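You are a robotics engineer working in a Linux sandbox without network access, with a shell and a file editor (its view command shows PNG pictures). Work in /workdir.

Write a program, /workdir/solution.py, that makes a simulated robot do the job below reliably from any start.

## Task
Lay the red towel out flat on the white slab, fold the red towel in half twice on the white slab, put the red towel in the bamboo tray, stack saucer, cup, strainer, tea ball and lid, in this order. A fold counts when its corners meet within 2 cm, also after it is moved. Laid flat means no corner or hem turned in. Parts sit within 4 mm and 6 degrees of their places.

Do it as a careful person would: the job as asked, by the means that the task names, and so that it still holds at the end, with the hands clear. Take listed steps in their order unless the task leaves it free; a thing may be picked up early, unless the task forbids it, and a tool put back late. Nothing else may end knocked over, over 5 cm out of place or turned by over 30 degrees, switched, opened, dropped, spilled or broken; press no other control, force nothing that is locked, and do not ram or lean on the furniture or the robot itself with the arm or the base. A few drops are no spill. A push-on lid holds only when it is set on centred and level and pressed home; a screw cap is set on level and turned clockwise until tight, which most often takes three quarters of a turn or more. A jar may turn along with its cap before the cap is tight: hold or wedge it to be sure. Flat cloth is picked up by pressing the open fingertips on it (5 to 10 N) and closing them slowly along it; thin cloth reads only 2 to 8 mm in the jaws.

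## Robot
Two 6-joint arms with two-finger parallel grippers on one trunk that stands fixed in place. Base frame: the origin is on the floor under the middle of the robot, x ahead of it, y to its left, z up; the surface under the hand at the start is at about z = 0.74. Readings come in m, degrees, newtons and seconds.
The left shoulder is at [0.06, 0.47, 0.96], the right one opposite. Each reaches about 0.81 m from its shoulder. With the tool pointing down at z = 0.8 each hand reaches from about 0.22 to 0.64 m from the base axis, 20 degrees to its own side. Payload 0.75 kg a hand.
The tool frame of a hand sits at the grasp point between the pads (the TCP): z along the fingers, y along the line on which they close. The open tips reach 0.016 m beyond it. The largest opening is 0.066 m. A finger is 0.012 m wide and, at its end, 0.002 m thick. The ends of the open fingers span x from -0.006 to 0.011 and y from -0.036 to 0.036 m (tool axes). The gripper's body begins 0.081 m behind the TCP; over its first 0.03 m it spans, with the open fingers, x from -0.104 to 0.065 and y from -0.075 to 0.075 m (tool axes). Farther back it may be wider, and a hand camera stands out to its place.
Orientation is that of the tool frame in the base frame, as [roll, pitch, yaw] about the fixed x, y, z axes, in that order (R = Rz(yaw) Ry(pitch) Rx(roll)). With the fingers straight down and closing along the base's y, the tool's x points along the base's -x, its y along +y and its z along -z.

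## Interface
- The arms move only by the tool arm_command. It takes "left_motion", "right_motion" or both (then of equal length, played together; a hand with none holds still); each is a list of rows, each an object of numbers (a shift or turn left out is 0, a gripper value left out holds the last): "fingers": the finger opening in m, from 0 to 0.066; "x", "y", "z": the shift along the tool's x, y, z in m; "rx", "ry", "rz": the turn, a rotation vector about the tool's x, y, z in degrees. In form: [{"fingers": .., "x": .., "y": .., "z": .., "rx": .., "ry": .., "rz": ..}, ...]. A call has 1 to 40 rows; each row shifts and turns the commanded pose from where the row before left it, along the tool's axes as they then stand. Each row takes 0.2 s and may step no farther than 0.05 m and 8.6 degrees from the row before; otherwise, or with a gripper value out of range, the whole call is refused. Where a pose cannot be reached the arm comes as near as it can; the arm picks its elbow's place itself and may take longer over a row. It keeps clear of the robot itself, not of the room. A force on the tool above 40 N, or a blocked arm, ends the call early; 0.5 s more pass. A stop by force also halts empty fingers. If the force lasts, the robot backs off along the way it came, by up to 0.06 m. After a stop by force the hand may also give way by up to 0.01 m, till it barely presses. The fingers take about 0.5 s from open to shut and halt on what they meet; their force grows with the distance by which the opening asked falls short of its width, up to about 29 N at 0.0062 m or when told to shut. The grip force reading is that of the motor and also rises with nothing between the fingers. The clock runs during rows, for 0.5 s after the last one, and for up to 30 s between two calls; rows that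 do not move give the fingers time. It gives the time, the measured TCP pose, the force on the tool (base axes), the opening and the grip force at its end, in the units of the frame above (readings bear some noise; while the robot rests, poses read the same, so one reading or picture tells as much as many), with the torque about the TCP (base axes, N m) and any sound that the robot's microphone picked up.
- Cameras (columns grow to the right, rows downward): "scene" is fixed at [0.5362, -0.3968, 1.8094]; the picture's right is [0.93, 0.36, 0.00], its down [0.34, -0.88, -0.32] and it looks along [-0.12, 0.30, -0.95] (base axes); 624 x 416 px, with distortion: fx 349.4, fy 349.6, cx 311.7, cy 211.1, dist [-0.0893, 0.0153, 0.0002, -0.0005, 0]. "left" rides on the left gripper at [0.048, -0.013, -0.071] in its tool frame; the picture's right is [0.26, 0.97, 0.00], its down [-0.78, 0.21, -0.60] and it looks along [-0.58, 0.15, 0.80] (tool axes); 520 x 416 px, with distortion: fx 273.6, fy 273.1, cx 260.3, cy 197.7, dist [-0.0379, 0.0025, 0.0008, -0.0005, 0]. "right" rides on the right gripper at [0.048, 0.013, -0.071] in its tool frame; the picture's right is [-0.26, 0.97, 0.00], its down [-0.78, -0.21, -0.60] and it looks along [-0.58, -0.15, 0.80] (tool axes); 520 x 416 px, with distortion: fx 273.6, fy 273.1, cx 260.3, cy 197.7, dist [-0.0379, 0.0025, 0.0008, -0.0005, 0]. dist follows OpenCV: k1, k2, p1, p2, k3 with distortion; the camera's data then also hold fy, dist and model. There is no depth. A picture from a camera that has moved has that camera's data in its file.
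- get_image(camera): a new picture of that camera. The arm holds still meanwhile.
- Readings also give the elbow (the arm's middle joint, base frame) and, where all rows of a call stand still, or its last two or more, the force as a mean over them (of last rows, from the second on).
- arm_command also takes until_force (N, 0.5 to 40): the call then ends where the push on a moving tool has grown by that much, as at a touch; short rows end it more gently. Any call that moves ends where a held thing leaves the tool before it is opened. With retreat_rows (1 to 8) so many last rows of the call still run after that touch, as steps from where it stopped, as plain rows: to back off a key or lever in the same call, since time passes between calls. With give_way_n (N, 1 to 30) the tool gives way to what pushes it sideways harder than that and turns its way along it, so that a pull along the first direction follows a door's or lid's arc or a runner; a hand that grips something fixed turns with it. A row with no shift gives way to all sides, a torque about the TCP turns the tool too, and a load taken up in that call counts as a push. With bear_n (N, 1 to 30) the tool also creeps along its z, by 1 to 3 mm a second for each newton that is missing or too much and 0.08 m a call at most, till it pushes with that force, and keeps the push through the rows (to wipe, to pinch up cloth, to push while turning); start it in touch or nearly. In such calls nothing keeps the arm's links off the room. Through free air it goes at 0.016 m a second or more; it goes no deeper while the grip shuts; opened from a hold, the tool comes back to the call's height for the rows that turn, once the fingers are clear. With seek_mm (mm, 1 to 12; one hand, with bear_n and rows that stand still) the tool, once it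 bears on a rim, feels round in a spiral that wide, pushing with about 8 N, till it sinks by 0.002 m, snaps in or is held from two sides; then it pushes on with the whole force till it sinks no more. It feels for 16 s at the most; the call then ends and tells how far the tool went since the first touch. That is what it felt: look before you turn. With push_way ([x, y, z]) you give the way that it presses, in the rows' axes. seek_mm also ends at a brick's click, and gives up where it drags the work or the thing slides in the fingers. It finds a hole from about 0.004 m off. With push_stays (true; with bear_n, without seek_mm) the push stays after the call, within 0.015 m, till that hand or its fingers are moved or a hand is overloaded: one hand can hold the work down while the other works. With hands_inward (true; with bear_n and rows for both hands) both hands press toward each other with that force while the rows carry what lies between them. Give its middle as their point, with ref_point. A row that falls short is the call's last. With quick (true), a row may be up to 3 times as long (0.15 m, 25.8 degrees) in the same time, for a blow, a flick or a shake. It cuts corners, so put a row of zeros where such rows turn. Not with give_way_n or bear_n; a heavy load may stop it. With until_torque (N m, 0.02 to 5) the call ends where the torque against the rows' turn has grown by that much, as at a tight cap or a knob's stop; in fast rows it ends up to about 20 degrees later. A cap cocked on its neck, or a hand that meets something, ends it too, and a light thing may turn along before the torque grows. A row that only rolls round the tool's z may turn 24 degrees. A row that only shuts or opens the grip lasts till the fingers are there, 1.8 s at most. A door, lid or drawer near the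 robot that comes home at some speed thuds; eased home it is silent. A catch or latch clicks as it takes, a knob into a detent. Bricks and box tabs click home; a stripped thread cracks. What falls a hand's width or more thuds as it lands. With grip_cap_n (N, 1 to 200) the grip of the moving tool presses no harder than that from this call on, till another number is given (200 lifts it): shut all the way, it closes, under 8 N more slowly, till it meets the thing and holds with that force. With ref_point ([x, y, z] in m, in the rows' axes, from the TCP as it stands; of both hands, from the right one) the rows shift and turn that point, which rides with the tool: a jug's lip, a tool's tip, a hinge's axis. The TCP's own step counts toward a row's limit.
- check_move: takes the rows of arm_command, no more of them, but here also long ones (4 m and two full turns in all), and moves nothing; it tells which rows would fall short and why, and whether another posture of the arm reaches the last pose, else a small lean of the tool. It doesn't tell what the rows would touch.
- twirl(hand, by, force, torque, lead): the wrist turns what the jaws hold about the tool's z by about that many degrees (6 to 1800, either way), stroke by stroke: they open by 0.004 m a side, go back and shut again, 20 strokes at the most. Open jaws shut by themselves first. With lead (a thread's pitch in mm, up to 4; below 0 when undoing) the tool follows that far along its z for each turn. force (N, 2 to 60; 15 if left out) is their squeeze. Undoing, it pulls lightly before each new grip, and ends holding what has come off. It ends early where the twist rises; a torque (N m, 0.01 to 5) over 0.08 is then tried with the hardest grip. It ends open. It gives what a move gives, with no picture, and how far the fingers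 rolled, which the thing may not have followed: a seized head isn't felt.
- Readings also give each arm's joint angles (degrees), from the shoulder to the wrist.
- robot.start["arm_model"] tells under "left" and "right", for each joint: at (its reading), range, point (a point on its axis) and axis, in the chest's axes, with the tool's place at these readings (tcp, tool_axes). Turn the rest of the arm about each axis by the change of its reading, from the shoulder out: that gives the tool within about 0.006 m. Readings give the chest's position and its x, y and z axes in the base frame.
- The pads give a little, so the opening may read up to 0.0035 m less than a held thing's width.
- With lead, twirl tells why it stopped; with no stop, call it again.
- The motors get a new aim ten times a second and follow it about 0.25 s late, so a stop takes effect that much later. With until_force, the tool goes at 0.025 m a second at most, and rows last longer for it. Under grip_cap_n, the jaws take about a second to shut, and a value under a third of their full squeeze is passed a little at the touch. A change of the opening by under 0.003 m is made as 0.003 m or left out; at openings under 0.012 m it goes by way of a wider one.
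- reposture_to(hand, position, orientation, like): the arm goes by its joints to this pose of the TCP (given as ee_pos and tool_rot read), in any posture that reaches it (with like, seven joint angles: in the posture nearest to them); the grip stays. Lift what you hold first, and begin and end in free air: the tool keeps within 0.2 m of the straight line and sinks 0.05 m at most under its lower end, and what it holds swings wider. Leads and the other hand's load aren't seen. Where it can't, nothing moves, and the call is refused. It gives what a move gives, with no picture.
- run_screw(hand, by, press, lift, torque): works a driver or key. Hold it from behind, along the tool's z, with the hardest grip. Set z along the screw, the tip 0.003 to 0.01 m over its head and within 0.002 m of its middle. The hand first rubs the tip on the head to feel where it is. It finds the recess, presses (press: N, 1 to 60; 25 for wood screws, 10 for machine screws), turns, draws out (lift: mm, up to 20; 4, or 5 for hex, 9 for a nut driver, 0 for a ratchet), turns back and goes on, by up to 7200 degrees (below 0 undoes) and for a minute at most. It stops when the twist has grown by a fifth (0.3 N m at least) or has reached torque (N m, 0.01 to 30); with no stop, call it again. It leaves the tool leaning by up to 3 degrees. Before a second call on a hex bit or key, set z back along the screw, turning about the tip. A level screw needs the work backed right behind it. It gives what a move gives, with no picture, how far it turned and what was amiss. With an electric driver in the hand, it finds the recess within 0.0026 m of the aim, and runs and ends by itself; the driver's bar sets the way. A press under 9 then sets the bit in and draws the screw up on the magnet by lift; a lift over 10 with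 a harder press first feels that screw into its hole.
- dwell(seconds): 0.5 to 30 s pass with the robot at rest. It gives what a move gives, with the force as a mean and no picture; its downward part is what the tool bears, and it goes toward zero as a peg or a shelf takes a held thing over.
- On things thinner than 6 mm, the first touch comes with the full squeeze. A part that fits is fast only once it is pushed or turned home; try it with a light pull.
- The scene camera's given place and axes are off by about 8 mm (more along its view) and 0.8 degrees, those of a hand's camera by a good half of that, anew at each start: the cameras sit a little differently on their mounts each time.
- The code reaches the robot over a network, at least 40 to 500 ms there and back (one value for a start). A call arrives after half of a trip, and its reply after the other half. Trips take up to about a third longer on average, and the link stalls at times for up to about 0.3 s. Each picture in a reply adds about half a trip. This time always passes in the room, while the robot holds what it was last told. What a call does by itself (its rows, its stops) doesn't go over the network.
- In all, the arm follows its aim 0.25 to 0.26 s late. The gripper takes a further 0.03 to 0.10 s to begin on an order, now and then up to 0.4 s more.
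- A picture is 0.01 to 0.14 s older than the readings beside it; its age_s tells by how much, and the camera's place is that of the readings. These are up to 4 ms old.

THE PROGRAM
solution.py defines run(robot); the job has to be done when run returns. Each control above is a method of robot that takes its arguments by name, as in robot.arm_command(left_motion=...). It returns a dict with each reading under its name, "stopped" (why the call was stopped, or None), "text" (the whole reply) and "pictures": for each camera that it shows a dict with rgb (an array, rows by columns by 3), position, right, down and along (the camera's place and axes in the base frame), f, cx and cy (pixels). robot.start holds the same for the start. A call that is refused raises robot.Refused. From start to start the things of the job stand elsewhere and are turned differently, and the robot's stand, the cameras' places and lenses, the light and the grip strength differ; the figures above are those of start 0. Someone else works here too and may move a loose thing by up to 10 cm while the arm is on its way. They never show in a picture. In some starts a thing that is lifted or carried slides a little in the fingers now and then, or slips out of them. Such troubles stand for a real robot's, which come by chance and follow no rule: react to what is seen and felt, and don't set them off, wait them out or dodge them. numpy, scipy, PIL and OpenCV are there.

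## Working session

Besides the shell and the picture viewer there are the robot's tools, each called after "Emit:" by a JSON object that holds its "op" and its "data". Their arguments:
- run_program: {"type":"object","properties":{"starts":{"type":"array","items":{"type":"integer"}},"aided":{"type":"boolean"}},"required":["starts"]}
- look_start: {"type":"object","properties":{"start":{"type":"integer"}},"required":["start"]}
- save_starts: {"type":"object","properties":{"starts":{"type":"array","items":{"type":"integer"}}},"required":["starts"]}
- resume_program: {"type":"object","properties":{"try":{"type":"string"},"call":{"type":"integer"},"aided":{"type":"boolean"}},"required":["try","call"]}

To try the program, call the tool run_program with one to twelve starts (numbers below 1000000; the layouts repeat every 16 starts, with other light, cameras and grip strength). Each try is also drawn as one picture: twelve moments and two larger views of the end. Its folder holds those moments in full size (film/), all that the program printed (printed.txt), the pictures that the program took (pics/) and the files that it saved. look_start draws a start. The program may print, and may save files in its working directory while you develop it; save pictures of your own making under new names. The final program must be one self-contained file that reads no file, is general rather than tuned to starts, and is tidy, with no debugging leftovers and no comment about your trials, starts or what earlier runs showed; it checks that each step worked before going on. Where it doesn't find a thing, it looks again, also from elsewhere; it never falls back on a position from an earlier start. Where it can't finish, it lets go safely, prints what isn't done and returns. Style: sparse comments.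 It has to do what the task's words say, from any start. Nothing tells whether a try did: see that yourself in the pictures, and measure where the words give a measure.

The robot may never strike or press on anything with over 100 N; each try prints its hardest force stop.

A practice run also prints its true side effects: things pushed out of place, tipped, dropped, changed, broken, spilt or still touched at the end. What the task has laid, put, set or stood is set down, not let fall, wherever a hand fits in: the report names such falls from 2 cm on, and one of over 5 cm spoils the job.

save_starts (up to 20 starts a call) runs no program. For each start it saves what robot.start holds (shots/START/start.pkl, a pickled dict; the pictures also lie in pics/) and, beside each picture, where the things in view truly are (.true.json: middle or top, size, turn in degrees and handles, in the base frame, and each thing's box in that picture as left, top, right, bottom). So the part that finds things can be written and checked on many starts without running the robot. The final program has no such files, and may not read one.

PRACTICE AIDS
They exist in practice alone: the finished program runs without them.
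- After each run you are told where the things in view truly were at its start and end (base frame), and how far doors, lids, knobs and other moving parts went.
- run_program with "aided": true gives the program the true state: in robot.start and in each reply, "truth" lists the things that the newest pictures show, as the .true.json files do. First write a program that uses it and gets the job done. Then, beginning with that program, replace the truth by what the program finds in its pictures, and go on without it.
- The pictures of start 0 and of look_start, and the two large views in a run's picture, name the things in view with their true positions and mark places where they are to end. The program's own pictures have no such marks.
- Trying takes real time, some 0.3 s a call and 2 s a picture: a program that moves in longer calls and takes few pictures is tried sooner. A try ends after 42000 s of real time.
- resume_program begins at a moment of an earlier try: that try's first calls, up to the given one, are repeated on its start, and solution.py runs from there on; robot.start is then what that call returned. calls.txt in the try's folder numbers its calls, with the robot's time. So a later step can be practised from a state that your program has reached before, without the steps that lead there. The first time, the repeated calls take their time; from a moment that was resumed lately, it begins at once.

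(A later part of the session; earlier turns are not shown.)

```bash
cd /workdir && cat src/parts.py src/tea.py
```

```text
# ---------------------------------------------------------------- seeing the tea things

BOARD_TOP = 0.01
ROUND = np.array([direction(a) for a in range(0, 360, 6)])


class Part:
    """A round thing. Its rings are (radius, height over the foot, thickness, side on which green lies: 1 inside, -1 outside, 0 any).

    grip is (width, height, how far the fingertips go past it, force); seat is the foot's height over that of the part it stands in."""

    def __init__(self, name, radius, height, rings, grip=None, base=None, seat=0.0):
        self.name, self.radius, self.height, self.rings = name, radius, height, np.array(rings)
        self.grip, self.base, self.seat = grip, base, seat
        self.foot, self.home, self.axis, self.placed = None, None, UP, False


def tea_set():
    saucer = Part('saucer', 0.051, 0.0145, [(0.0504, 0.0145, 0.003, 1), (0.0272, 0.012, 0, 0)])
    cup = Part('cup', 0.031, 0.066, [(0.0273, 0.066, 0, -1), (0.031, 0.066, 0, 0)], (0.062, 0.06, 0.012, 22), saucer, 0.005)
    strainer = Part('strainer', 0.0314, 0.043, [(0.0314, 0.043, 0.002, 0), (0.0231, 0.043, 0, 0)], (0.0628, 0.042, 0.006, 12), cup, 0.0255)
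    ball = Part('tea ball', 0.013, 0.026, [(0.0123, 0.0113, 0, 0)], (0.026, 0.0113, 0.004, 6), strainer, 0.002)
    lid = Part('lid', 0.032, 0.033, [(0.0322, 0.01, 0.003, 0), (0.0083, 0.031, 0, 0)], (0.017, 0.024, 0.007, 22), strainer, 0.036)
    return saucer, cup, strainer, ball, lid


PARTS = SAUCER, CUP, STRAINER, BALL, LID = tea_set()


def greenness(rgb):
    r, g, b = np.moveaxis(rgb, -1, 0)
    return (g - np.maximum(r, b)) / (g + 0.1)


def likeness(top, part):
    """How much the surroundings of each point look like this part from above, and how much of them is seen."""
    def mean(image, inner, outer):
        r = np.hypot(*np.mgrid[-32:33, -32:33]) * top.step
        kernel = ((r >= inner) & (r <= outer)).astype(np.float32)
        total, area = (cv2.filter2D((m * top.seen).astype(np.float32), -1, kernel / kernel.sum(), borderType=cv2.BORDER_CONSTANT) for m in (image, 1))
        return np.maximum(total, 0) / np.maximum(area, 0.2)

    rgb = cv2.GaussianBlur(top.rgb, (0, 0), 0.6)
    green, light = np.clip(greenness(rgb) / 0.1, 0, 1), rgb.max(2)
    grey = np.clip((0.25 - np.ptp(rgb, axis=2) / (light + 0.05)) / 0.1, 0, 1)
    slopes = [cv2.Sobel(np.log(rgb + 0.1), -1, *k) for k in ((1, 0), (0, 1))]
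    edge = np.clip(np.sqrt(np.sum(np.square(slopes), (0, 3))) / 1.2, 0, 1)
    r = part.radius
    if part is CUP:
        score = mean(green, 0.027, 0.031) * mean((1 - green) * np.clip(light / 0.4, 0, 1), 0, 0.024)
    elif part is STRAINER:
        score = mean(grey, 0, r - 0.002) * mean(edge, r - 0.002, r + 0.002) * (1 - 0.8 * mean(edge, r + 0.007, r + 0.012)) * mean(edge, 0.012, 0.025) ** 0.5
    elif part is BALL:
        brown = np.clip(((rgb[..., 0] - rgb[..., 2]) / (light + 0.05) - 0.12) / 0.12, 0, 1) * (1 - green)
        score = mean(brown, 0, r - 0.002) * mean(edge, r - 0.002, r + 0.002) ** 0.5 * (1 - mean(np.clip(light / 0.8, 0, 1), r + 0.003, r + 0.012)) \
            * (1 - 0.7 * mean(brown, r + 0.003, r + 0.012))
    else:
        score = mean(green, 0, r - 0.002) - mean(green, r + 0.003, r + 0.01)
    return score, mean(1, 0, r) * cv2.blur(top.seen.astype(np.float32), (int(2 * r / top.step),) * 2) ** 2


def spot(views, part, centre, feet, taken=(), half=0.3):
    """The likeliest place of this part's foot, clear of the taken (place, radius), and its score."""
    best = (None, 0.0)
    for z in feet:
        tops = [Top(v, at(centre, z + part.rings[0, 1]), half, 0.002) for v in views]
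        scores, weights = np.array([likeness(top, part) for top in tops]).swapaxes(0, 1)
        score = (scores * weights).sum(0) / (weights.sum(0) + 0.1)
        places = tops[0].places(np.stack(np.meshgrid(*[np.arange(len(score))] * 2), -1))
        for p, r in taken:
            score[np.linalg.norm(places[..., :2] - p[:2], axis=2) < 0.8 * (r + part.radius)] = 0
        if score.max() > best[1]:
            best = (at(places.reshape(-1, 3)[score.argmax()], z), float(score.max()))
    return best


def upright(axis):
    """The least turn that takes z to axis."""
    normal = np.cross(UP, axis)
    return turned(unit(normal) * np.arctan2(np.linalg.norm(normal), axis[2]))


def ring_pixels(view, part, foot, axis, wider=0.0):
    """Where the rings show, for one foot or many."""
    toward = view.p - np.reshape(foot, (-1, 3)).mean(0)
    if part is BALL:
        return view.pixels((foot + part.rings[0, 1] * UP)[..., None, :] + (part.rings[0, 0] + wider) * ROUND @ upright(unit(toward - part.rings[0, 1] * UP)).T)
    out = ROUND @ upright(axis).T
    points = [(r + wider) * out + (z - thick * (out @ toward > r))[:, None] * axis for r, z, thick, _ in part.rings]
    return view.pixels(foot[..., None, :] + np.concatenate(points))


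def fit_rings(views, part, foot, axis=UP, reach=0.012, rise=0.003, lean=1.0):
    """Foot and axis for which the rings lie on edges, and the share of them that does (nan if they are out of sight).

    reach, rise and lean (degrees) tell how far off the first guess may be."""
    kinds = np.repeat(part.rings[:, 3], 60)

    def pose(z):
        return foot + z[:3] * [reach, reach, rise], turned(upright(axis) @ [*z[3:] * np.radians(lean), 0]) @ axis

    def strength(image, pixels, normals):
        step = sample(image, pixels - normals) - sample(image, pixels + normals)
        return np.where(kinds, np.maximum(2 * kinds * step[..., 3], 0), np.linalg.norm(step[..., :3], axis=-1))

    def normals_at(view, z):
        pixels = ring_pixels(view, part, *pose(z))
        along = (np.roll(pixels.reshape(-1, 60, 2), 1, 1) - np.roll(pixels.reshape(-1, 60, 2), -1, 1)).reshape(-1, 2)
        normals = along[:, ::-1] * [1, -1] / (np.linalg.norm(along, axis=1)[:, None] + 1e-9)
        return pixels, normals * np.sign(np.sum(normals * (ring_pixels(view, part, *pose(z), 0.001) - pixels), 1))[:, None]

    def shown(view, pixels):
        return view.within(pixels, 3) & (sample(view.clear, pixels) > 0)

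    images = []
    for view in views:
        rgb = cv2.GaussianBlur(view.rgb.astype(np.float32), (0, 0), 1.2) / view.white
        images.append(np.dstack([np.log(rgb + 0.1), greenness(rgb)]))
    pixel = min(np.linalg.norm(foot + part.height * UP - v.p) / v.f for v in views)
    steps = np.linspace(-1, 1, 2 * int(reach / pixel / 2) + 3)
    grid = np.array([(x, y, 0) for x in steps for y in steps])
    votes = np.zeros(len(grid))
    for view, image in zip(views, images):
        pixels = ring_pixels(view, part, foot + grid * reach, axis)
        votes += (np.sqrt(np.minimum(strength(image, pixels, 2 * normals_at(view, np.zeros(5))[1]), 0.8)) * shown(view, pixels)).sum(1)
    z = np.r_[grid[votes.argmax()], 0, 0]
    for gate in (8, 5, 4) if part is BALL else (8, 5, 3, 2):
        found = []
        for view, image in zip(views, images):
            pixels, normals = normals_at(view, z)
            offsets = np.arange(-gate, gate + 0.1, 0.5)
            profile = strength(image, pixels + offsets[:, None, None] * normals, normals)
            k = np.clip(np.argmax(profile * (1 - 0.4 * (offsets[:, None] / gate) ** 2), 0), 1, len(offsets) - 2)
            before, peak, after = (profile[k + d, np.arange(len(k))] for d in (-1, 0, 1))
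            shift = np.clip(0.5 * (before - after) / np.minimum(before - 2 * peak + after, -1e-6), -2, 2)
            edges = pixels + (offsets[k] + 0.5 * shift)[:, None] * normals
            seen = shown(view, pixels + gate * normals) & shown(view, pixels - gate * normals)
            found.append((view, edges, normals, seen, seen & (peak > 0.05) & (np.abs(shift) < 2)))

        def misses(z):
            return np.concatenate([np.sum((ring_pixels(view, part, *pose(z)) - edges) * normals, 1)[keep] for view, edges, normals, _, keep in found])

        if sum(f[3][:60].sum() for f in found) < 12:
            return foot, axis, np.nan
        if not any(f[4].any() for f in found):
            return foot, axis, 0.0
        z = robust_fit(misses, z, max(gate / 3, 1.0), 3)
    on = [keep & (np.abs(np.sum((ring_pixels(view, part, *pose(z)) - edges) * normals, 1)) < 0.65 * gate) for view, edges, normals, _, keep in found]
    seen = np.sum([f[3] for f in found], 0).reshape(-1, 60).sum(1)
    weights = np.array([3, 1])[:len(seen)]
    return *pose(z), float(np.sum(on, 0).reshape(-1, 60).sum(1) @ weights / (seen @ weights))


def measure(views, part, guess, levels, reach=0.012):
    """Foot, axis and support of a part near guess: level at one of these heights, the likeliest first, or leaning on something."""
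    fits = [(*fit[:2], fit[2] - 0.04 * (k > 0)) for k, z in enumerate(levels) for fit in [fit_rings(views, part, at(guess, z), UP, reach, 0.0004, 0.4)]]
    if part is not BALL and not any(fit[2] > (0.85 if part is LID else 0.7) for fit in fits):
        axes = [UP] + [turned(0.3 * direction(a)) @ UP for a in range(0, 360, 60)]
        fits += [(*fit[:2], fit[2] - 0.1) for axis in axes for fit in [fit_rings(views, part, guess + 0.003 * UP, axis, reach, 0.005, 8.0)]]
    return max(fits, key=lambda fit: np.nan_to_num(fit[2]))


def on_board(view, foot):
    top = Top(view, foot, 0.035, 0.002)
    r, _, b = np.moveaxis(top.rgb, -1, 0)
    ring = foot + np.concatenate([0.022 * ROUND, 0.03 * ROUND])
    return top.value((r < 0.6) & (r - b < 0.2 * r + 0.01) & top.seen, ring).sum() > 0.4 * top.value(top.seen, ring).sum()


def ball_in(view, floor):
    """The tea ball's foot on the strainer's floor, or None."""
    top = Top(view, floor + BALL.rings[0, 1] * UP, 0.025, 0.0005)
    r, _, b = np.moveaxis(cv2.GaussianBlur(top.rgb, (0, 0), 1.5), -1, 0)
    brown = (r - b) / (r + 0.05)
    if top.value(brown, floor + 0.003 * ROUND).mean() < 0.065:
        return None
    spots = floor + np.concatenate([k * ROUND for k in np.arange(0, 0.008, 0.0005)])
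    inner, outer = (top.value(brown, spots[:, None] + k * ROUND) for k in (0.012, 0.0145))
    return spots[np.argmax(np.sqrt(np.maximum(inner - outer, 0)).mean(1))]


# ---------------------------------------------------------------- stacking the tea things

OVERVIEWS = [(0.25, 0.3, 0), (0.42, 0.24, 0), (0.4, 0.42, -30), (0.27, 0.16, 0), (0.5, 0.36, 0), (0.28, 0.44, 0)]
STAND = (0.185, 0.095)      # front of the robot's platform, and its top over the table


def hide(view, points):
    pixels = view.pixels(points)
    pixels = pixels[pixels[:, 0] > -1e3]
    if len(pixels) > 2:
        cv2.fillConvexPoly(view.clear, cv2.convexHull(pixels.round().astype(np.int32)), 0)


def look_past(rig, h):
    """A view with the fingers masked as they stand, and with them what they hold, which is measured anew."""
    view = rig.look(h)
    tip, R = h.pose
    ends = np.array([[(x, y, z) for x in xs for y in (-0.001, thick)] for xs, thick, z in (((-0.007, 0.007), 0.003, 0.001), ((-0.028, 0.024), 0.034, -0.07))])
    view.clear[:] = 1
    for side in (-1, 1):
        hide(view, tip + (np.linspace(*ends, 15).reshape(-1, 3) + [0, h.gap / 2, 0]) * [1, side, 1] @ R.T)
    if h.load:
        part, foot, axis = h.load[0], tip + R @ h.load[1], R @ h.load[2]
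        if part is not BALL:
            fits = [fit_rings([view], part, foot, axis, *doubt) for doubt in ((0.004, 0.0015, 0.2), (0.01, 0.004, 8.0))]
            fit = fits[int(np.nan_to_num(fits[1][2]) > np.nan_to_num(fits[0][2]) + 0.15)]
            if np.linalg.norm(fit[0] - foot) > 0.0025 or fit is fits[1] or not fit[2] > 0.55: print('   in hand', ((fit[0] - foot) * 1000).round(1), np.degrees(fit[1] - axis).round(1), np.round([f[2] for f in fits], 2), h.gap, off_truth(rig, part, *fit[:2])) #D
            if fit[2] > 0.5:
                foot, axis = fit[:2]
                h.load = (part, R.T @ (foot - tip), R.T @ axis)
        hide(view, np.concatenate([foot + z * axis + (part.radius + 0.001) * ROUND @ upright(axis).T for z in (0, part.rings[0, 1])]))
    return view


def room(rig, h, tip, R, gap, but):
    """Least distance from the hand in this pose to the tea things, the table and the robot's platform."""
    centres, radii = h.balls(tip, R, gap)
    gaps = [np.hypot(np.maximum(centres[:, 0] - STAND[0], 0), np.maximum(centres[:, 2] - rig.table - STAND[1], 0)) - radii,
            (centres[:, 2] - radii - rig.table - BOARD_TOP)[radii > 0.012]]
    for part in PARTS:
        if part.foot is not None and part not in but:
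            aside = np.linalg.norm(centres[:, :2] - part.foot[:2], axis=1) - part.radius
            gaps.append(np.hypot(np.maximum(aside, 0), np.maximum(centres[:, 2] - part.foot[2] - part.height, 0)) - radii)
    return float(np.concatenate(gaps).min())


def under(part):
    return [part] + (under(part.base) if part.base else [])


def seat_of(part):
    return at(part.base.foot, SAUCER.foot[2] + sum(p.seat for p in under(part)))


def gripping(part, foot, axis, yaw, tilt):
    R = upright(axis) @ tool(yaw, tilt)
    return foot + part.grip[1] * axis + part.grip[2] * R[:, 2], R


def opening(part):
    return min(OPEN, part.grip[0] + 0.02)


def plan_grip(rig, h, part):
    """Yaw and tilt of the grip, and the yaw at the stack, that leave the most room and are nearest to upright."""
    def best_yaw(foot, axis, tilt, but):
        ways = []
        for off in range(-90, 91, 15):
            tip, R = gripping(part, foot, axis, h.bearing(foot) + off, tilt)
            poses = [tip, tip + 0.03 * UP + 0.02 * R[:, 0], tip + 0.06 * UP]
            if all(h.reaches(p, R, 1.5) for p in poses):
                free = min(room(rig, h, p, R, opening(part), but) for p in poses)
                ways.append((min(free, 0.012) + min(free, 0.002) * 4 - 4e-5 * abs(off), h.bearing(foot) + off))
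        return max(ways, default=(-1, 0))

    plans = []
    for tilt in range(-9, 50, 3):
        (a, yaw), (b, yaw_there) = best_yaw(part.foot, part.axis, tilt, under(part) if stacked(part, 0.03) else [part]), best_yaw(seat_of(part), UP, tilt, under(part))
        plans.append((a + b - 2e-4 * abs(tilt), yaw, tilt, yaw_there))
    if max(plans)[0] < 0:
        raise Trouble(f'the {part.name} cannot be gripped where it is')
    return max(plans)[1:]


def stacked(part, within):
    return part.base is not None and part.base.foot is not None and dist(part.foot, part.base.foot) < within


def seated(part, within):
    return stacked(part, within) and part.axis[2] > np.cos(np.radians(5)) and abs(part.foot[2] - seat_of(part)[2]) < 0.0035


def has(h, part):
    return -0.0055 < h.gap - part.grip[0] < 0.0025


def move(rig, h, path, **options):
    """Raises Slip if the hand loses its load on the way."""
    for _ in range(2):
        played = rig.go({h: path}, **options)
        if h.load and not has(h, h.load[0]):
            raise Slip
        if played or not h.load:
            break
        path = path[-2:]


def travel(rig, h, tip, R):
    """Up, across over all the tea things, and down."""
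    now, R_now = h.goal
    gap, hanging = (None, np.linalg.norm(h.load[1])) if h.load else (OPEN, 0.0)
    height = max([p.foot[2] + p.height for p in PARTS if p.foot is not None] + [rig.table + 0.08]) + hanging + 0.03
    if dist(now, tip) < 0.04 and np.linalg.norm(turn_between(R_now, R)) < 0.3:
        move(rig, h, [(tip, R, gap)], step=0.02, rest=1)
    else:
        move(rig, h, [(at(now, max(now[2], height)), None, gap), (at(tip, max(tip[2], height)), R), (tip, R)], step=0.025, rest=1)


def likeliest(rig, views, part, centre, half, in_turn=True):
    """The part's foot: on the table or the board, clear of the others, or in its seat if that is ready."""
    taken = [(p.foot, p.radius) for p in PARTS if p.foot is not None and p is not part]
    found = [spot(views, part, centre, (rig.table, rig.table + BOARD_TOP), taken, half)]
    if in_turn and part.base:
        foot, score = spot(views, part, seat_of(part), [seat_of(part)[2]], (), 0.07)
        found += [(foot, score)] * (foot is not None and dist(foot, seat_of(part)) < 0.025)
    if in_turn: print('   spot', part.name, found) #D
    return max(found, key=lambda f: f[1])[0]


def search(rig, h, parts, views=3):
    """Finds these parts in pictures from above."""
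    seen = []
    for x, y, yaw in OVERVIEWS[:views]:
        travel(rig, h, np.array([x, y, rig.table + 0.3]), tool(yaw))
        seen.append(look_past(rig, h))
    for part in parts:
        part.foot, part.axis = None, UP
    for part in sorted(parts, key=[SAUCER, CUP, LID, STRAINER, BALL].index):
        part.foot = likeliest(rig, seen, part, (0.5, 0.3), 0.34, len(parts) == 1)


def inspect(rig, h, part, R=None):
    """A close look at the part where it was last seen. Gives the view if it is there, and updates its pose."""
    for again in range(2):
        inside = part is BALL and stacked(part, 0.02)
        top = part.foot + (STRAINER.height if inside else part.height) * UP
        R = h.lean(top + 0.05 * UP) if R is None else R
        if h.load:
            tip = top + R @ [0.025, 0.08, -0.12]
        else:
            tip = top + R @ ([0.03, 0, -0.12] if part is SAUCER else [0, 0, -0.085] if inside else [0.012, 0, -0.07])
        travel(rig, h, at(tip, max(tip[2], rig.table + 0.18 * bool(h.load))), R)
        view = look_past(rig, h)
        if inside:
            part.foot = ball_in(view, seat_of(part))
            if part.foot is not None: print('   ball', ((part.foot - seat_of(part)) * 1000).round(1), off_truth(rig, part, part.foot, UP)) #D
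            return None if part.foot is None else view
        levels = [seat_of(part)[2]] if stacked(part, 0.012) else sorted([rig.table, rig.table + BOARD_TOP], key=lambda z: abs(z - part.foot[2]))
        if part is BALL:
            levels = [rig.table + BOARD_TOP * on_board(view, part.foot)]
        foot, axis, support = measure([view], part, part.foot, levels[:1] if h.load and not again else levels)
        if not support > 0.75 or stacked(part, 0.02): print('   see', part.name, foot, 'tilt %.0f support %.2f' % (np.degrees(np.arccos(axis[2])), support), off_truth(rig, part, foot, axis)) #D
        if support > 0.58:
            if not (h.load and dist(foot, part.foot) < 0.003):
                part.foot, part.axis = foot, axis
            return view
        guess = likeliest(rig, [view], part, part.foot, 0.15)
        if guess is None or dist(guess, part.foot) < 0.005:
            return None
        part.foot, part.axis = guess, UP


def locate(rig, h, part, R=None):
    for views in (0, 3, 6):
        if views:
            search(rig, h, [part], views)
        view = part.foot is not None and inspect(rig, h, part, R)
        if view:
            return view
    raise Trouble(f'the {part.name} was not found')


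def pick(rig, h, part):
    """Grips and lifts the part, and gives the yaw for the hand at the stack; None if it has to be tried again."""
    yaw, tilt, yaw_there = plan_grip(rig, h, part)
    tip, R = gripping(part, part.foot, part.axis, yaw, tilt)
    wide = part.grip[0] > 0.05
    back = 0.02 * wide * unit(R[:, 0] - R[:, 0] @ part.axis * part.axis)
    travel(rig, h, tip + back + (part.height - part.grip[1] + part.grip[2] + 0.02) * part.axis, R)
    foot, _, support = fit_rings([look_past(rig, h)], part, part.foot, part.axis, 0.006, 0.0004, 0.4)
    if not support > 0.5:
        print('   above', ((foot - part.foot) * 1000).round(1), round(support, 2)) #D
        return None
    tip = gripping(part, foot, part.axis, yaw, tilt)[0]
    rig.go({h: [(None, None, opening(part)), (tip + back, R)]}, step=0.008)
    if wide:
        rig.settle([h], 0.001, 4, 0.002)
        rig.go({h: (tip, R)}, step=0.006)
    rig.settle([h], 0.0015, 5, 0.001 if part is BALL else 0.002)
    rig.settle([h], 0.0022, 8, 0.0016 if part is BALL else 0.0025)
    e = h.tip - tip #D
    rig.fingers([h], 0, grip_cap_n=part.grip[3])
    print('   at grip', (e * 1000).round(1), 'tilt', tilt, 'gap', h.gap, rig.last[h.name + '_grip_force']) #D
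    if not has(h, part):
        rig.fingers([h], opening(part))
        rig.go({h: (h.goal[0] + 0.05 * UP,)}, step=0.012)
        return None
    tip, R = h.pose
    pad = R.T @ (foot + part.grip[1] * part.axis - tip) * [1, 0, 1]
    h.load = (part, pad - part.grip[1] * R.T @ part.axis, R.T @ part.axis)
    part.home = foot
    move(rig, h, [(h.goal[0] + 0.03 * UP,)], step=0.01)
    part.foot = None
    return yaw_there


def holding(h, target, yaw):
    """The pose that holds the load level with its foot at target."""
    level = upright(h.goal[1] @ h.load[2]).T @ h.goal[1]
    R = about_z(np.radians(yaw + 90 - heading(level[:, 1]))) @ level
    return target - R @ h.load[1], R


def place(rig, h, yaw, bias):
    """Lets the held part go just over its seat."""
    part = h.load[0]
    base, mouth = part.base, part.base.height - part.seat

    def over(height):
        return holding(h, seat_of(part) + bias + height * UP, yaw)

    for k in range(4):
        known = base.foot
        if k or dist(h.tip, known) > 0.015:
            locate(rig, h, base, over(0)[1])
        if dist(base.foot, known) > 0.003:
            print('   base moved', ((base.foot - known) * 1000).round(1)) #D
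            yaw = yaw + h.bearing(base.foot) - h.bearing(known)
            for p in under(base)[1:]:
                p.foot = p.foot + at(base.foot - known, 0)
        travel(rig, h, *over(mouth + 0.012))
        foot, _, support = fit_rings([look_past(rig, h)], SAUCER, SAUCER.foot, UP, 0.004, 0.0004, 0.4)
        print('   low', ((foot - SAUCER.foot) * 1000).round(1), round(support, 2)) #D
        if not support < 0.15:
            break
        move(rig, h, [(h.goal[0] + 0.04 * UP,)])
    move(rig, h, [over(mouth + 0.004)], step=0.006)
    rig.settle([h], 0.001, 5, 0.002)
    tip, R = over(0.003)
    rim = seat_of(part)[2] + mouth
    tip[2] = {BALL: rim - 0.0125, STRAINER: rim + 0.002 + 0.006 * abs(R[2, 0])}.get(part, tip[2])
    move(rig, h, [(tip, R)], step=0.006)
    rig.settle([h], 0.0008 if part is CUP else 0.0012, 8, 0.002)
    rig.settle([h], 0.002, 6, 0.003)
    print('   down', ((h.tip - over(0)[0]) * 1000).round(1), h.force) #D
    rig.look(h, 'down') #D
    rig.fingers([h], min(OPEN, part.grip[0] + (0.0025 if part is BALL else 0.012)))
    if part is BALL:
        rig.fingers([h], 0.02)
    h.load, part.foot, part.axis = None, seat_of(part), UP
    rig.go({h: (tip + 0.04 * UP,)}, step=0.008)


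def set_down(rig, h, spot):
    part = h.load[0]
    travel(rig, h, *holding(h, spot + 0.02 * UP, h.bearing(spot)))
    move(rig, h, [holding(h, spot + 0.001 * UP, h.bearing(spot))], step=0.006)
    rig.settle([h], 0.003, 4, 0.001)
    rig.fingers([h], min(part.grip[0] + 0.014, OPEN))
    h.load, part.foot = None, spot
    rig.go({h: (h.goal[0] + 0.04 * UP,)}, step=0.01)


def stack(rig):
    h = rig.left
    if not CUP.placed:
        search(rig, h, PARTS)
        locate(rig, h, SAUCER)
    vacant = []
    for part in [p for p in PARTS[1:] if not p.placed]:
        print(part.name, rig.last['clock']) #D
        inward = at(SAUCER.foot - part.base.foot, 0)
        bias = unit(inward) * min(np.linalg.norm(inward), 0.001) * (part is STRAINER)
        for k in range(8):
            view = locate(rig, h, part)
            if part is CUP and stacked(CUP, 0.02):
                foot, _, support = fit_rings([view], SAUCER, SAUCER.foot, UP, 0.005, 0.0004, 0.4)
                SAUCER.foot = foot if support > 0.5 else SAUCER.foot
                print('   cup off', ((CUP.foot - SAUCER.foot) * 1000).round(1), round(support, 2)) #D
                bias = bias - 0.7 * at(CUP.foot - SAUCER.foot, 0) * seated(CUP, 0.004)
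            if seated(part, {CUP: 0.0016 if k < 3 else 0.0033, BALL: 0.012}.get(part, 0.004)):
                part.placed = True
                break
            vacant += [part.foot] * (part in (CUP, STRAINER))
            try:
                yaw = pick(rig, h, part)
                spots = [p for p in vacant if all(q.foot is None or dist(p, q.foot) > q.radius + 0.04 for q in PARTS)]
                if yaw is not None and part is BALL and spots:
                    vacant = []     # set down once, the ball rocks onto its flat side and later lands without a leap
                    set_down(rig, h, min(spots, key=lambda p: dist(p, h.shoulder)))
                elif yaw is not None:
                    place(rig, h, yaw, bias)
            except Slip:
                print('   SLIP', h.gap, h.tip) #D
                h.load, part.foot, part.axis = None, seat_of(part) if dist(h.tip, seat_of(part)) < 0.02 else None, UP
        else:
            raise Trouble(f'the {part.name} is not in its place')
```

```bash
cd /workdir && cat src/dev.py && cat d3.py && cat ed.py
```

```text
import pickle
np.set_printoptions(precision=4, suppress=True, linewidth=200)
LOG, MOVES = [], []
def truth(rig, name='red towel', reply=None):
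    for t in (reply or rig.last).get('truth') or []:
        if t['name'] == name: return t
import sys
_look = Rig.look
def look(self, hand=None, tag=None):
    if tag is None:
        f, names = sys._getframe(1), []
        while f and len(names) < 8:
            if not f.f_code.co_name.startswith('<'): names.append(f.f_code.co_name)
            f = f.f_back
        tag = next(n for n in names if n not in ('overview', 'stand_back', 'hover', 'see_end', 'look_past'))
    else: names = ['']
    v = _look(self, hand); LOG[-1].update(p=v.p, R=v.R, tag=tag, table=self.table)
    if names[0] == 'overview': tell(self, '%s #%d' % (tag, len(LOG) - 1))
    return v
Rig.look = look
def picture(self, cam):
    self.seen = self.robot.get_image(camera=cam); pic = self.seen['pictures'][cam]
    LOG.append(dict(tag='', cam=cam, pic=dict(pic, rgb=cv2.imencode('.jpg', pic['rgb'], [cv2.IMWRITE_JPEG_QUALITY, 93, cv2.IMWRITE_JPEG_SAMPLING_FACTOR, cv2.IMWRITE_JPEG_SAMPLING_FACTOR_444])[1]), truth=self.seen.get('truth'), q={h.name: h.q.copy() for h in self.hands}, gap={h.name: h.gap for h in self.hands}, off={h.name: h.offset.copy() for h in self.hands}, clock=self.last['clock'], call=len(MOVES)))
    return pic
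Rig.picture = picture
_send = Rig.send
def send(self, tracks, **o):
    n = len(next(iter(tracks.values())))
    least = min(space(*(h.balls(*h.forward((tracks[h][k][0] if h in tracks else h.q) + h.offset), (tracks[h][k][1] if h in tracks else None) or h.gap) for h in self.hands)) for k in range(n - 1, -1, -2))
    if least < 0.012: print('!! hands %.0f mm apart' % (least * 1000), self.last['clock'])
    ok = _send(self, tracks, **o)
    MOVES.append({h.name: dict(aim=h.aim.copy(), goal=h.goal[0], order=h.order.copy(), q=h.q.copy(), F=h.force.copy(), gap=h.gap, moved=h in tracks, tip=h.tip) for h in self.hands} | dict(ok=ok, stopped=self.last['stopped'], clock=self.last['clock'], text=self.last['text'], n=len(next(iter(tracks.values()))), o=o))
    if not ok and not o.get('until_force') and 'held thing' not in str(self.last['stopped']): print('!! call not played', self.last['clock'], self.last['stopped'], [l for l in self.last['text'].split('\n') if 'short' in l])
    return ok
Rig.send = send
def state(rig, tag, h=None):
    s = '%-8s t=%.0f ' % (tag, rig.last['clock'])
    for k in ([h] if h else rig.hands):
        s += '%s %s gap %.4f F %s | ' % (k.name[0], k.tip, k.gap, k.force)
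    print(s)
def towel(rig, tag, show=True):
    rig.look(None, tag)
    t = truth(rig, reply=rig.seen)
    if t and show: print('  towel', tag, t['own_corners'], t['lies_open'], t['top_z'], {k: v for k, v in t.items() if k not in ('name', 'centre', 'corners', 'own_corners', 'lies_open', 'top_z', 'box')} or '')
    return t
def save(**extra):
    pickle.dump(dict(pics=LOG, moves=MOVES, **extra), open('log.pkl', 'wb'))

def mine(rig, p):
    s = np.array(truth(rig, 'white slab', rig.start0)['top'])
    return (np.array(p) - s) @ about_z(rig.slab_yaw).T + rig.slab
def corners_now(rig, tag, show=True):
    t = towel(rig, tag, False); c = mine(rig, t['own_corners'])
    if show: print('  towel', tag, (c * 1000).round().astype(int).tolist(), t['lies_open'], t['top_z'])
    return c
def keep(rig):
    return dict(border=rig.border, table=rig.table, slab=rig.slab, slab_yaw=rig.slab_yaw, scene=rig.scene, hands={h.name: (h.offset, h.shift, h.mount, h.fingers) for h in rig.hands},
                white={h.name if h else 'scene': w for h, w in rig.white.items()})
def resume(rig, run):
    if len(run) == 3:
        import glob
        key = lambda st: np.round(st['pictures']['scene']['position'] if 'scene' in st.get('pictures', {}) else rig.robot.get_image(camera='scene')['pictures']['scene']['position'], 4).tolist()
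        me = key({})
        run = next(d.split('/')[-2] for d in glob.glob(f'/workdir/runs/{run}_start*/log.pkl') if key(pickle.load(open(d, 'rb'))['start0']) == me)
    S = pickle.load(open(f'/workdir/runs/{run}/log.pkl', 'rb'))
    rig.start0 = S.get('start0', S['start']); S = S['state']
    rig.table, rig.slab, rig.slab_yaw, rig.scene = S['table'], S['slab'], S['slab_yaw'], S['scene']
    rig.white = {None: S['white']['scene']}; rig.border = S.get('border') or rig.slab[1] + 0.24
    for h in rig.hands:
        h.offset, h.shift, h.mount, h.fingers = S['hands'][h.name]; rig.white[h] = S['white'][h.name]

def run(robot):
    dog = threading.Timer(float(open('/workdir/dog.txt').read()), lambda: (save(start=robot.start, start0=rig.start0, state=keep(rig)), os._exit(3))); dog.daemon = True; dog.start()
    rig = Rig(robot); rig.start0 = robot.start
    try: job(rig)
    except Trouble as e: print('TROUBLE', e)
    finally: save(start=robot.start, start0=rig.start0, state=keep(rig))

def variant():
    lines = open('/workdir/variant.txt').read().strip().split('\n')
    open('/workdir/variant.txt', 'w').write('\n'.join(lines[1:]) + '\n')
    print('VARIANT', lines[0]); return eval(lines[0])
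def spreadof(rig, tag):
    t = towel(rig, tag, False); c = mine(rig, t['own_corners'])
    d = max(dist(a, b) for a in c for b in c)
    print('  %s spread %.0f' % (tag, d * 1000), ((c - at(c.mean(0), rig.table)) * 1000).round().astype(int).tolist(), 'at', c.mean(0)[:2].round(3), t['lies_open'], t['top_z'])
    return c, mine(rig, t['corners'])
def press_open(rig, hands, to=0.064, force=3):
    down = {h: h.aim for h in hands}
    rig.send({h: [(h.pushing(-force * UP), o) for o in np.linspace(0, to, int(to / 0.008) + 1)] for h in hands}, free=False)
    for h in hands: h.aim = down[h]
    rig.go({h: (h.goal[0] + 0.05 * UP,) for h in hands}, step=0.015)
def audit(rig, path, gap=0.01):
    L, R = rig.hands
    print('  audit', [('' if all(h.reaches(*p[h][:2], 1) for h in p) else 'X', round(space(*(h.balls(*p[h][:2], gap) for h in rig.hands)) * 1000),
          round(min((b[0][:, 2] - b[1])[:14].min() - rig.table for b in (h.balls(*p[h][:2], gap) for h in rig.hands)) * 1000)) for p in path])
    return path
def true_tray(rig):
    rig.look(None, 'tray'); t = truth(rig, 'towel tray', rig.seen)
    return at(mine(rig, t['top']), rig.table), wrap(t['yaw'] + 90 + np.degrees(rig.slab_yaw), 180)
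def off_truth(rig, part, foot, axis):
    t = truth(rig, {'saucer': 'green saucer', 'cup': 'green tea cup', 'strainer': 'tea strainer', 'tea ball': 'pressed tea ball', 'lid': 'green cup lid'}[part.name], rig.seen)
    return '' if not t else 'T%s t%d' % (((foot + axis * part.height / 2 - mine(rig, t['centre'])) * 1000).round(1), t['tilt'])
def tea_report(rig):
    T = {t['name']: t for d in LOG for t in d['truth'] or []}
    c = [np.array(T[n]['centre']) for n in ('green saucer', 'green tea cup', 'tea strainer', 'pressed tea ball', 'green cup lid')]
    print('TEA', [('%.1f' % (dist(c[a], c[b]) * 1000), '%.0f' % ((c[a][2] - c[b][2]) * 1000)) for a, b in ((1, 0), (2, 1), (3, 2), (4, 2))], rig.last['clock'])
import builtins, io
_out = open('mine.txt', 'w')
def print(*a, **k):
    builtins.print(*a, **k, file=_out); _out.flush()
    if str(a[0]).startswith(('TEA', 'TROUBLE', 'RESULT', 'Not done')): builtins.print(*a, **k)
def tell(rig, tag):
    t = truth(rig, reply=rig.seen)
    if t: print('  [%s t=%.0f]' % (tag, rig.last['clock']), ((mine(rig, t['own_corners']) - rig.table * UP) * 1000).round().astype(int).tolist(), 'open', t['lies_open'], 'top', t['top_z'])
    return t

def from_corner(rig, p):
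    t = truth(rig, reply=rig.seen)
    if not t: return ''
    d = np.linalg.norm(mine(rig, t['own_corners']) - p, axis=1); return 'T c%d %.0f' % (d.argmin(), d.min() * 1000)
def held_corners(rig):
    if not rig.robot.start.get('truth'): return ''
    rig.look(None, 'taut'); return [from_corner(rig, h.tip) for h in rig.hands]
import threading, os
def layers(rig, tag, origin, yaw, fresh=True):
    if not rig.robot.start.get('truth') and not rig.seen.get('truth'): return
    if fresh: rig.look(None, tag)
    t = truth(rig, reply=rig.seen)
    if not t: return print('  ', tag, 'hidden')
    c = mine(rig, t['own_corners']); A = np.array([direction(yaw), direction(yaw + 90), UP]).T
    f = lambda p: ((p - at(origin, rig.table)) @ A * 1000).round().astype(int).tolist()
    d = lambda a, b: round(np.linalg.norm(c[a] - c[b]) * 1000)
    print(tag, 't=%.0f' % rig.last['clock'], 'pairs', d(0, 1), d(2, 3), 'cross', d(0, 3), d(1, 2), 'all', max(d(a, b) for a in range(4) for b in range(4)), f(c), *(['hands', f(rig.left.tip), f(rig.right.tip), rig.left.gap, rig.right.gap] if fresh else []))
    return max(v for v in (d(0, 1), d(2, 3), d(0, 3), d(1, 2), 1) if v < 300)
def close_look(rig, tag, middle, yaw, width):
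    spots = {h: at(middle + 0.015 * direction(yaw) + h.side * max(width / 2, 0.1) * direction(yaw + 90), rig.table + 0.09) for h in rig.hands}
    rig.go({h: (h.goal[0], h.ease(h.goal[0], tool(yaw)), OPEN) for h in rig.hands}, turn=7)
    rig.go({h: (p, h.ease(p, tool(yaw)), OPEN) for h, p in spots.items()}, rest=1)
    for h in rig.hands: rig.look(h, tag)
def pile(rig, tag, yaw, fresh=True):
    if not rig.robot.start.get('truth') and not rig.seen.get('truth'): return
    if fresh: rig.look(None, tag)
    t = truth(rig, reply=rig.seen)
    if t:
        c = mine(rig, t['own_corners']); layers(rig, tag, c.mean(0), yaw, False); print('      at', (c.mean(0)[:2] * 1000).round(), 'top', t['top_z'], 'gap', rig.right.gap)
def lowest(rig, h):
    t = truth(rig, reply=rig.seen)
    return t and 'T %.3f' % (h.tip[2] - mine(rig, t['own_corners'])[:, 2].min())
def sides(rig, sheet):
    if dist(*sheet.corners[[0, 3]]) < 0.3: return
    ps = {h: (sheet.corners[k], tool(-90 * h.side + 20 * h.side, 35)) for h, k in zip(rig.hands, (0, 3))}
    rig.go({h: (p - 0.06 * R[:, 2] + 0.02 * UP, h.ease(p, R), OPEN) for h, (p, R) in ps.items() if h is rig.right})
    rig.look(rig.right, 'side')

def fold_views(rig, sheet, floor):
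    c = sheet.corners
    if dist(*c[[0, 3]]) > 0.3: hover(rig, {h: c[k] + 0.015 * inward_at(c, k) for h, k in zip(rig.hands, (0, 3))})
    else:
        h = nearer_hand(rig, c[1]); hover(rig, {h: c[1] + 0.015 * inward_at(c, 1)})
    park(rig)
def skew_now(rig, tag, skew):
    t = truth(rig, reply=rig.seen); T = ''
    if t:
        c = mine(rig, t['own_corners']); c = [c[np.argmax(c @ direction(a))] for a in (45, 135, 225, 315)]
        T = '(%.0f)' % (500 * (dist(c[0], c[2]) - dist(c[1], c[3])))
    print('  ', tag, ('%.0f' % (skew * 1000) if skew else '') + T)
import traceback
LIMIT = 9e9
def failed(rig):
    print('FAILED', repr(sys.exc_info()[1]), [l.split(' in ')[-1] + l.split(',')[1][5:] for l in traceback.format_exc().split('\n') if 'File' in l][1:], rig.last['clock'])
import sys,glob,re,numpy as np
rows={}
for pat in sys.argv[1:]:
  for f in sorted(glob.glob(f'runs/{pat}_start*/mine.txt')):
    ev=[]
    for l in open(f):
        m=re.match(r'(\w+) t=\d+ pairs.* all (\d+) (\[\[.*?\]\])(.*)',l)
        if m: ev.append((m[1],int(m[2]),np.array(eval(m[3])),m[4]))
    idx=[i for i,e in enumerate(ev) if e[0]=='spun']+[len(ev)]
    for a,b in zip(idx,idx[1:]):
        E=ev[a:b]; E=E[:next((i for i,e in enumerate(E) if e[0]=='flat'),len(E))]
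        if not any(e[0]=='laid' for e in E): continue
        c=E[0][2]; front=[i for i in range(4) if c[i,0]>0]
        fl=[e for e in ev[:a] if e[0]=='flat']
        if fl: top=[i for i in range(4) if fl[-1][2][i,0]<0]
        else: top=[0,1] if c[0,2]+c[1,2]>c[2,2]+c[3,2] else [2,3]
        o=[next(i for i in range(4) if (i in top)==t and (i in front)==fr) for t,fr in ((1,1),(0,1),(0,0),(1,0))]
        n=0
        for e in E:
            tag=e[0]
            if tag=='FOLD': n+=1; tag+=str(n)
            p=e[2][o]
            rows.setdefault(tag,[]).append((f[5:8]+'s'+f[14:-9],p,e[1],e[3]))
import os
for tag,R in rows.items():
    if os.environ.get('T') and tag not in os.environ['T'].split(','): continue
    P=np.array([r[1] for r in R],float)
    print('==',tag,'x',P[:,:,0].mean(0).round(),'y',P[:,:,1].mean(0).round(),'z',P[:,:,2].mean(0).round(),'all',[r[2] for r in R])
    if os.environ.get('T'):
        for r in R: print('  ',r[0],' '.join(''.join('%5d'%v for v in r[1][:,k])+' |' for k in range(3)),r[2],r[3][:90])
class F:
    def __init__(s,n): s.n=n if '.' in n else f'/workdir/src/{n}.py'; s.s=open(s.n).read()
    def cut(s,a,b,new=''):
        i=s.s.index(a); j=s.s.index(b,i) if b else len(s.s); s.s=s.s[:i]+new+s.s[j:]; return s.w()
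    def rep(s,a,b):
        assert a in s.s,a; s.s=s.s.replace(a,b); return s.w()
    def w(s): open(s.n,'w').write(s.s); return s
```

```bash
cd /workdir && cat src/cam.py src/calib.py
```

```text
# ---------------------------------------------------------------- cameras

class View:
    """A picture with the place and axes that its camera really had."""

    def __init__(self, picture, hand=None):
        self.rgb, self.hand = picture['rgb'], hand
        self.K = np.array([[picture['f'], 0, picture['cx']], [0, picture.get('fy', picture['f']), picture['cy']], [0, 0, 1.0]])
        self.lens = np.array(picture.get('dist', np.zeros(5)), float)
        u, _, v = np.linalg.svd(np.array([picture['right'], picture['down'], picture['along']], float).T)
        self.p, self.R = np.array(picture['position'], float), u @ v
        self.f = self.K[0, 0]

    def pixels(self, points):
        c = (np.asarray(points, float) - self.p) @ self.R
        depth = np.where(c[..., 2] > 1e-3, c[..., 2], np.nan)
        x, y = c[..., 0] / depth, c[..., 1] / depth
        k1, k2, p1, p2, k3 = self.lens
        r = x * x + y * y
        r = np.where(r < 2.5, r, np.nan)
        s = 1 + r * (k1 + r * (k2 + r * k3))
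        u, v = x * s + 2 * p1 * x * y + p2 * (r + 2 * x * x), y * s + p1 * (r + 2 * y * y) + 2 * p2 * x * y
        return np.nan_to_num(np.stack([u * self.K[0, 0] + self.K[0, 2], v * self.K[1, 1] + self.K[1, 2]], -1), nan=-1e4)

    def sights(self, pixels):
        """Lines of sight in the camera's own axes."""
        pixels = np.asarray(pixels, float).reshape(-1, 1, 2)
        if not len(pixels):
            return np.zeros((0, 3))
        stop = (cv2.TERM_CRITERIA_COUNT, 20, 0)
        flat = cv2.undistortPointsIter(pixels, self.K, self.lens, None, None, stop).reshape(-1, 2)
        return np.c_[flat, np.ones(len(flat))]

    def on_plane(self, pixels, z):
        rays = self.sights(pixels) @ self.R.T
        return self.p + rays * ((z - self.p[2]) / np.minimum(rays[:, 2], -1e-3))[:, None]

    def within(self, pixels, margin=2):
        h, w = self.rgb.shape[:2]
        return np.all((pixels >= margin) & (pixels <= np.array([w, h]) - 1 - margin), -1)


def sample(image, pixels):
    pixels = np.asarray(pixels, float)
    if image.ndim == 3:
        return np.stack([sample(image[..., k], pixels) for k in range(image.shape[2])], -1)
    return ndimage.map_coordinates(image, [pixels[..., 1], pixels[..., 0]], order=1, mode='nearest')


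def edge_points(image, least):
    """Sub-pixel edge points of a smooth one-channel image, with normals toward the brighter side."""
    gx, gy = cv2.Sobel(image, cv2.CV_32F, 1, 0) / 8, cv2.Sobel(image, cv2.CV_32F, 0, 1) / 8
    size = np.hypot(gx, gy)
    ys, xs = np.nonzero(size[4:-4, 4:-4] > least)
    ys, xs = ys + 4, xs + 4
    points, mid = np.c_[xs, ys].astype(float), size[ys, xs]
    normals = np.c_[gx[ys, xs], gy[ys, xs]] / mid[:, None]
    back, front = sample(size, points - normals), sample(size, points + normals)
    crest = (mid >= back) & (mid > front)
    shift = 0.5 * (back - front) / np.minimum(back - 2 * mid + front, -1e-6)
    return (points + shift[:, None] * normals)[crest], normals[crest]


def bamboo(rgb):
    r, g, b = np.moveaxis(rgb, -1, 0)
    return (g - b > 1.02 * (r - g)) & (g - b > 0.15 * g) & (r > 0.98 * g) & (r > 0.3)


def slab_edges(view):
    """Points where white borders on wood, and the normals toward the white."""
    rgb = cv2.GaussianBlur(view.rgb.astype(np.float32), (0, 0), 1.0) + 1
    points, normals = edge_points(np.ascontiguousarray(rgb[..., 2]), 7)
    white, wood = sample(rgb, points + 3.5 * normals), sample(rgb, points - 3.5 * normals)
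    r, g, b = (wood / white).T
    keep = (white[:, 2] > 100) & (white[:, 0] < 1.3 * white[:, 2]) & (wood[:, 0] > 55)
    keep &= (r > 1.3 * b) & (r < 2.6 * b) & (r > 1.15 * g) & (r < 1.7 * g) & (g > 1.1 * b)
    for way in (3.5, 6, 9, 13, 18):
        keep &= ~bamboo(sample(rgb, points - way * normals) / white)
    return points[keep], normals[keep]


def rectangle(centre, yaw, size, z):
    """Corners, counter-clockwise from the near right one."""
    signs = np.array([[-1, -1], [1, -1], [1, 1], [-1, 1]]) * np.asarray(size) / 2
    return at(centre, z) + np.c_[signs, np.zeros(4)] @ about_z(yaw).T


def find_slab(view, z):
    """Rough centre and yaw of the slab: its edge points vote for them."""
    points, normals = slab_edges(view)
    spots = view.on_plane(points, z)[:, :2]
    along = view.on_plane(points + normals[:, ::-1] * [1, -1], z)[:, :2] - spots
    inward = view.on_plane(points + normals, z)[:, :2] - spots
    across = along[:, ::-1] * [1, -1] / np.linalg.norm(along, axis=1)[:, None]
    across *= np.sign(np.sum(across * inward, 1))[:, None]
    grid = np.stack(np.meshgrid(np.arange(0.2, 0.8, 0.008), np.arange(-0.4, 0.4, 0.008)), -1).reshape(-1, 2)
    best = (0, None, 0)
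    for yaw in np.radians(np.arange(-20, 21, 2)):
        axes, votes = about_z(yaw)[:2, :2], np.zeros(len(grid))
        local, facing, centres = spots @ axes, across @ axes, grid @ axes
        for k in (0, 1):
            for sign in (-1, 1):
                own = local[facing[:, k] * -sign > 0.95][::2]
                near = np.abs(own[:, k] - centres[:, k, None] - sign * SLAB[k] / 2) < 0.008
                near &= np.abs(own[:, 1 - k] - centres[:, 1 - k, None]) < SLAB[1 - k] / 2
                votes += np.sqrt(near.sum(1))
        if votes.max() > best[0]:
            best = (votes.max(), grid[votes.argmax()], yaw)
    return best[1:] if best[0] > 10 else None


def off_line(p, R, sights, a, b):
    """Angle by which each sight misses the line from a to b, and the line's normal in the picture."""
    normal = R.T @ np.cross(b - p, a - p)
    normal /= np.hypot(normal[0], normal[1])
    return sights @ normal, normal[:2]


def robust_fit(misses, z, scale, rounds=2):
    """Gauss-Newton on misses(z) with outliers played down; z is in units of its prior spread."""
    for _ in range(rounds):
        r = misses(z)
        J = np.array([(misses(z + 1e-3 * e) - r) / 1e-3 for e in np.eye(len(z))]).T
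        w = 1 / (scale ** 2 + r ** 2)
        z = z - np.linalg.solve(J.T @ (J * w[:, None]) + np.eye(len(z)), J.T @ (w * r) + z)
    return z


def some(indices, most):
    return indices[np.linspace(0, len(indices) - 1, min(len(indices), most)).astype(int)]


def finger_lines():
    """Outline of the open fingers' ends in tool axes, as the hand camera sees it."""
    lines = [((14.0, 14.7, -14.0), (7.9, 1.9, 16.0)), ((8.35, 0, 15.8), (-2.2, 0, 15.9)), ((-2.2, 0, 15.9), (-11.9, 2.7, -14.0))]
    return [[(np.array(p) / 1000 + [0, OPEN / 2, 0]) * [1, side, 1] for p in line[::side]] for side in (-1, 1) for line in lines]


def calibrate(rig, scene, shots):
    """Fits joint offsets, camera mounts and the slab's place to the slab's edges and the fingers' outline."""
    found = find_slab(scene, rig.table)
    if found is None:
        raise Trouble('the white slab was not found')
    arm = np.r_[0.015, 0.008, 0.008, 0.035, 0.02, 0.05, [0.007] * 3, [0.006] * 3, 0.3, [0.003] * 3]
    prior = np.r_[0.03, 0.03, 0.03, 0.01, 0.0005, 0.0005, [0.01] * 3, [0.015] * 3, 0.3, arm, arm]
    own = {rig.left: slice(13, 29), rig.right: slice(29, 45)}
    mounts, outlines = {}, {}
    for h in rig.hands:
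        view, q = next((v, q) for v, q in shots if v.hand is h)
        _, _, tcp, R = h.links(q)
        mounts[h] = (R.T @ (view.p - tcp), R.T @ view.R)
        backdrop = np.max([v.rgb.max(2) for v, _ in shots if v.hand is h], 0).astype(np.float32)
        points, normals = edge_points(cv2.GaussianBlur(backdrop, (0, 0), 1.0), 15)
        outlines[h] = (view, view.sights(points), -normals)
    sources = [(v, q, (v, v.sights(e[0]), e[1])) for v, q in [(scene, None)] + shots for e in [slab_edges(v)]]

    def mount(x, h):
        return mounts[h][0] + x[own[h]][6:9], turned(x[own[h]][9:12]) @ mounts[h][1]

    def corners(x):
        return rectangle(found[0] + x[:2], found[1] + x[2], SLAB + x[4:6], rig.table + x[3])

    def cases(x):
        """Camera place and axes, the edge shift of its optics, the lines it sees and its edge points."""
        c = corners(x)
        sides = list(zip(c, np.roll(c, -1, 0)))
        for view, q, edges in sources:
            if q is None:
                yield view.p + x[6:9], turned(x[9:12]) @ view.R, x[12], sides, edges
            else:
                y, (p, R) = x[own[view.hand]], mount(x, view.hand)
                _, _, tcp, Rt = view.hand.links(q + y[:6])
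                yield tcp + y[13:] + Rt @ p, Rt @ R, y[12], sides, edges
        for h in rig.hands:
            yield *mount(x, h), 0.0, FINGER, outlines[h]

    z = np.zeros(len(prior))
    for gate, scale in ((45, 10), (25, 5), (12, 2), (5, 1), (2.5, 0.6), (1.5, 0.5)):
        picks = []
        for k, (p, R, _, lines, (view, sights, normals)) in enumerate(cases(z * prior)):
            picks.append([])
            for j, (a, b) in enumerate(lines):
                miss, normal = off_line(p, R, sights, a, b)
                rays = sights @ R.T
                across = np.cross(rays, np.cross(b - a, a - p))
                along = (across @ (p - a)) / (across @ (b - a) + 1e-12)
                fits = np.nonzero((np.abs(miss) * view.f < gate) & (normals @ normal > 0.95) & (along > 0.04) & (along < 0.96))[0]
                if len(fits) >= 8 and (k < len(sources) or gate < 20):
                    picks[-1].append((j, sights[some(fits, 20 if k < len(sources) else 8)]))

        def misses(z):
            return np.concatenate([off_line(p, R, sights, *lines[j])[0] * edges[0].f - shift
                                   for (p, R, shift, lines, edges), pick in zip(cases(z * prior), picks) for j, sights in pick])

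        z = robust_fit(misses, z, scale)
    x, left = z * prior, misses(z)
    for h in rig.hands:
        seen = sum(len(pick) for (v, _, _), pick in zip(sources, picks) if v.hand is h)
        if seen < 10 or np.median(np.abs(left)) > 0.5:
            raise Trouble('the cameras could not be matched to the slab')
    for h in rig.hands:
        h.offset, h.shift, h.mount = x[own[h]][:6], x[own[h]][13:], mount(x, h)
    for h in (None, *rig.hands):
        views = [v for v, _, _ in sources if v.hand is h]
        whites = [sample(v.rgb.astype(np.float32), points + 5 * normals) for v in views for points, normals in [slab_edges(v)]]
        rig.white[h] = np.median(np.concatenate(whites), 0)
    for h in rig.hands:
        dark = np.max([v.rgb.max(2) for v, _ in shots if v.hand is h], 0) < 0.5 * rig.white[h].max()
        parts = ndimage.label(dark)[0]
        h.fingers = ndimage.binary_dilation(ndimage.binary_fill_holes(np.isin(parts, parts[-1]) & dark), iterations=4)
    rig.scene = (scene.p + x[6:9], turned(x[9:12]) @ scene.R)
    scene.p, scene.R = rig.scene
    rig.slab, rig.slab_yaw = corners(x).mean(0), found[1] + x[2]
    rig.table = rig.slab[2]
    rig.report = (x, left, [len(p) for p in picks]) #D


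FINGER = finger_lines()
SURVEY = [(0.26, 0.22, 1.08, -20, 0), (0.52, 0.24, 1.02, -125, 0), (0.33, 0.17, 0.93, -45, 0),
          (0.36, 0.30, 1.03, -50, -18), (0.42, 0.15, 1.0, -80, 25), (0.27, 0.20, 1.0, 15, 0)]


def park(rig, hands=None):
    goals = {h: ([0.27, 0.5 * h.side, 1.03], tool(0), OPEN) for h in hands or rig.hands}
    if any(np.linalg.norm(h.tip - goal[0]) > 0.03 for h, goal in goals.items()):
        rig.go(goals)


def survey(rig):
    park(rig)
    scene, shots = rig.look(), []
    for x, y, z, yaw, tilt in SURVEY:
        rig.go({h: ([x, y * h.side, z], tool(yaw * h.side, tilt)) for h in rig.hands}, rest=1)
        shots += [(rig.look(h), h.q) for h in rig.hands]
    calibrate(rig, scene, shots)
```

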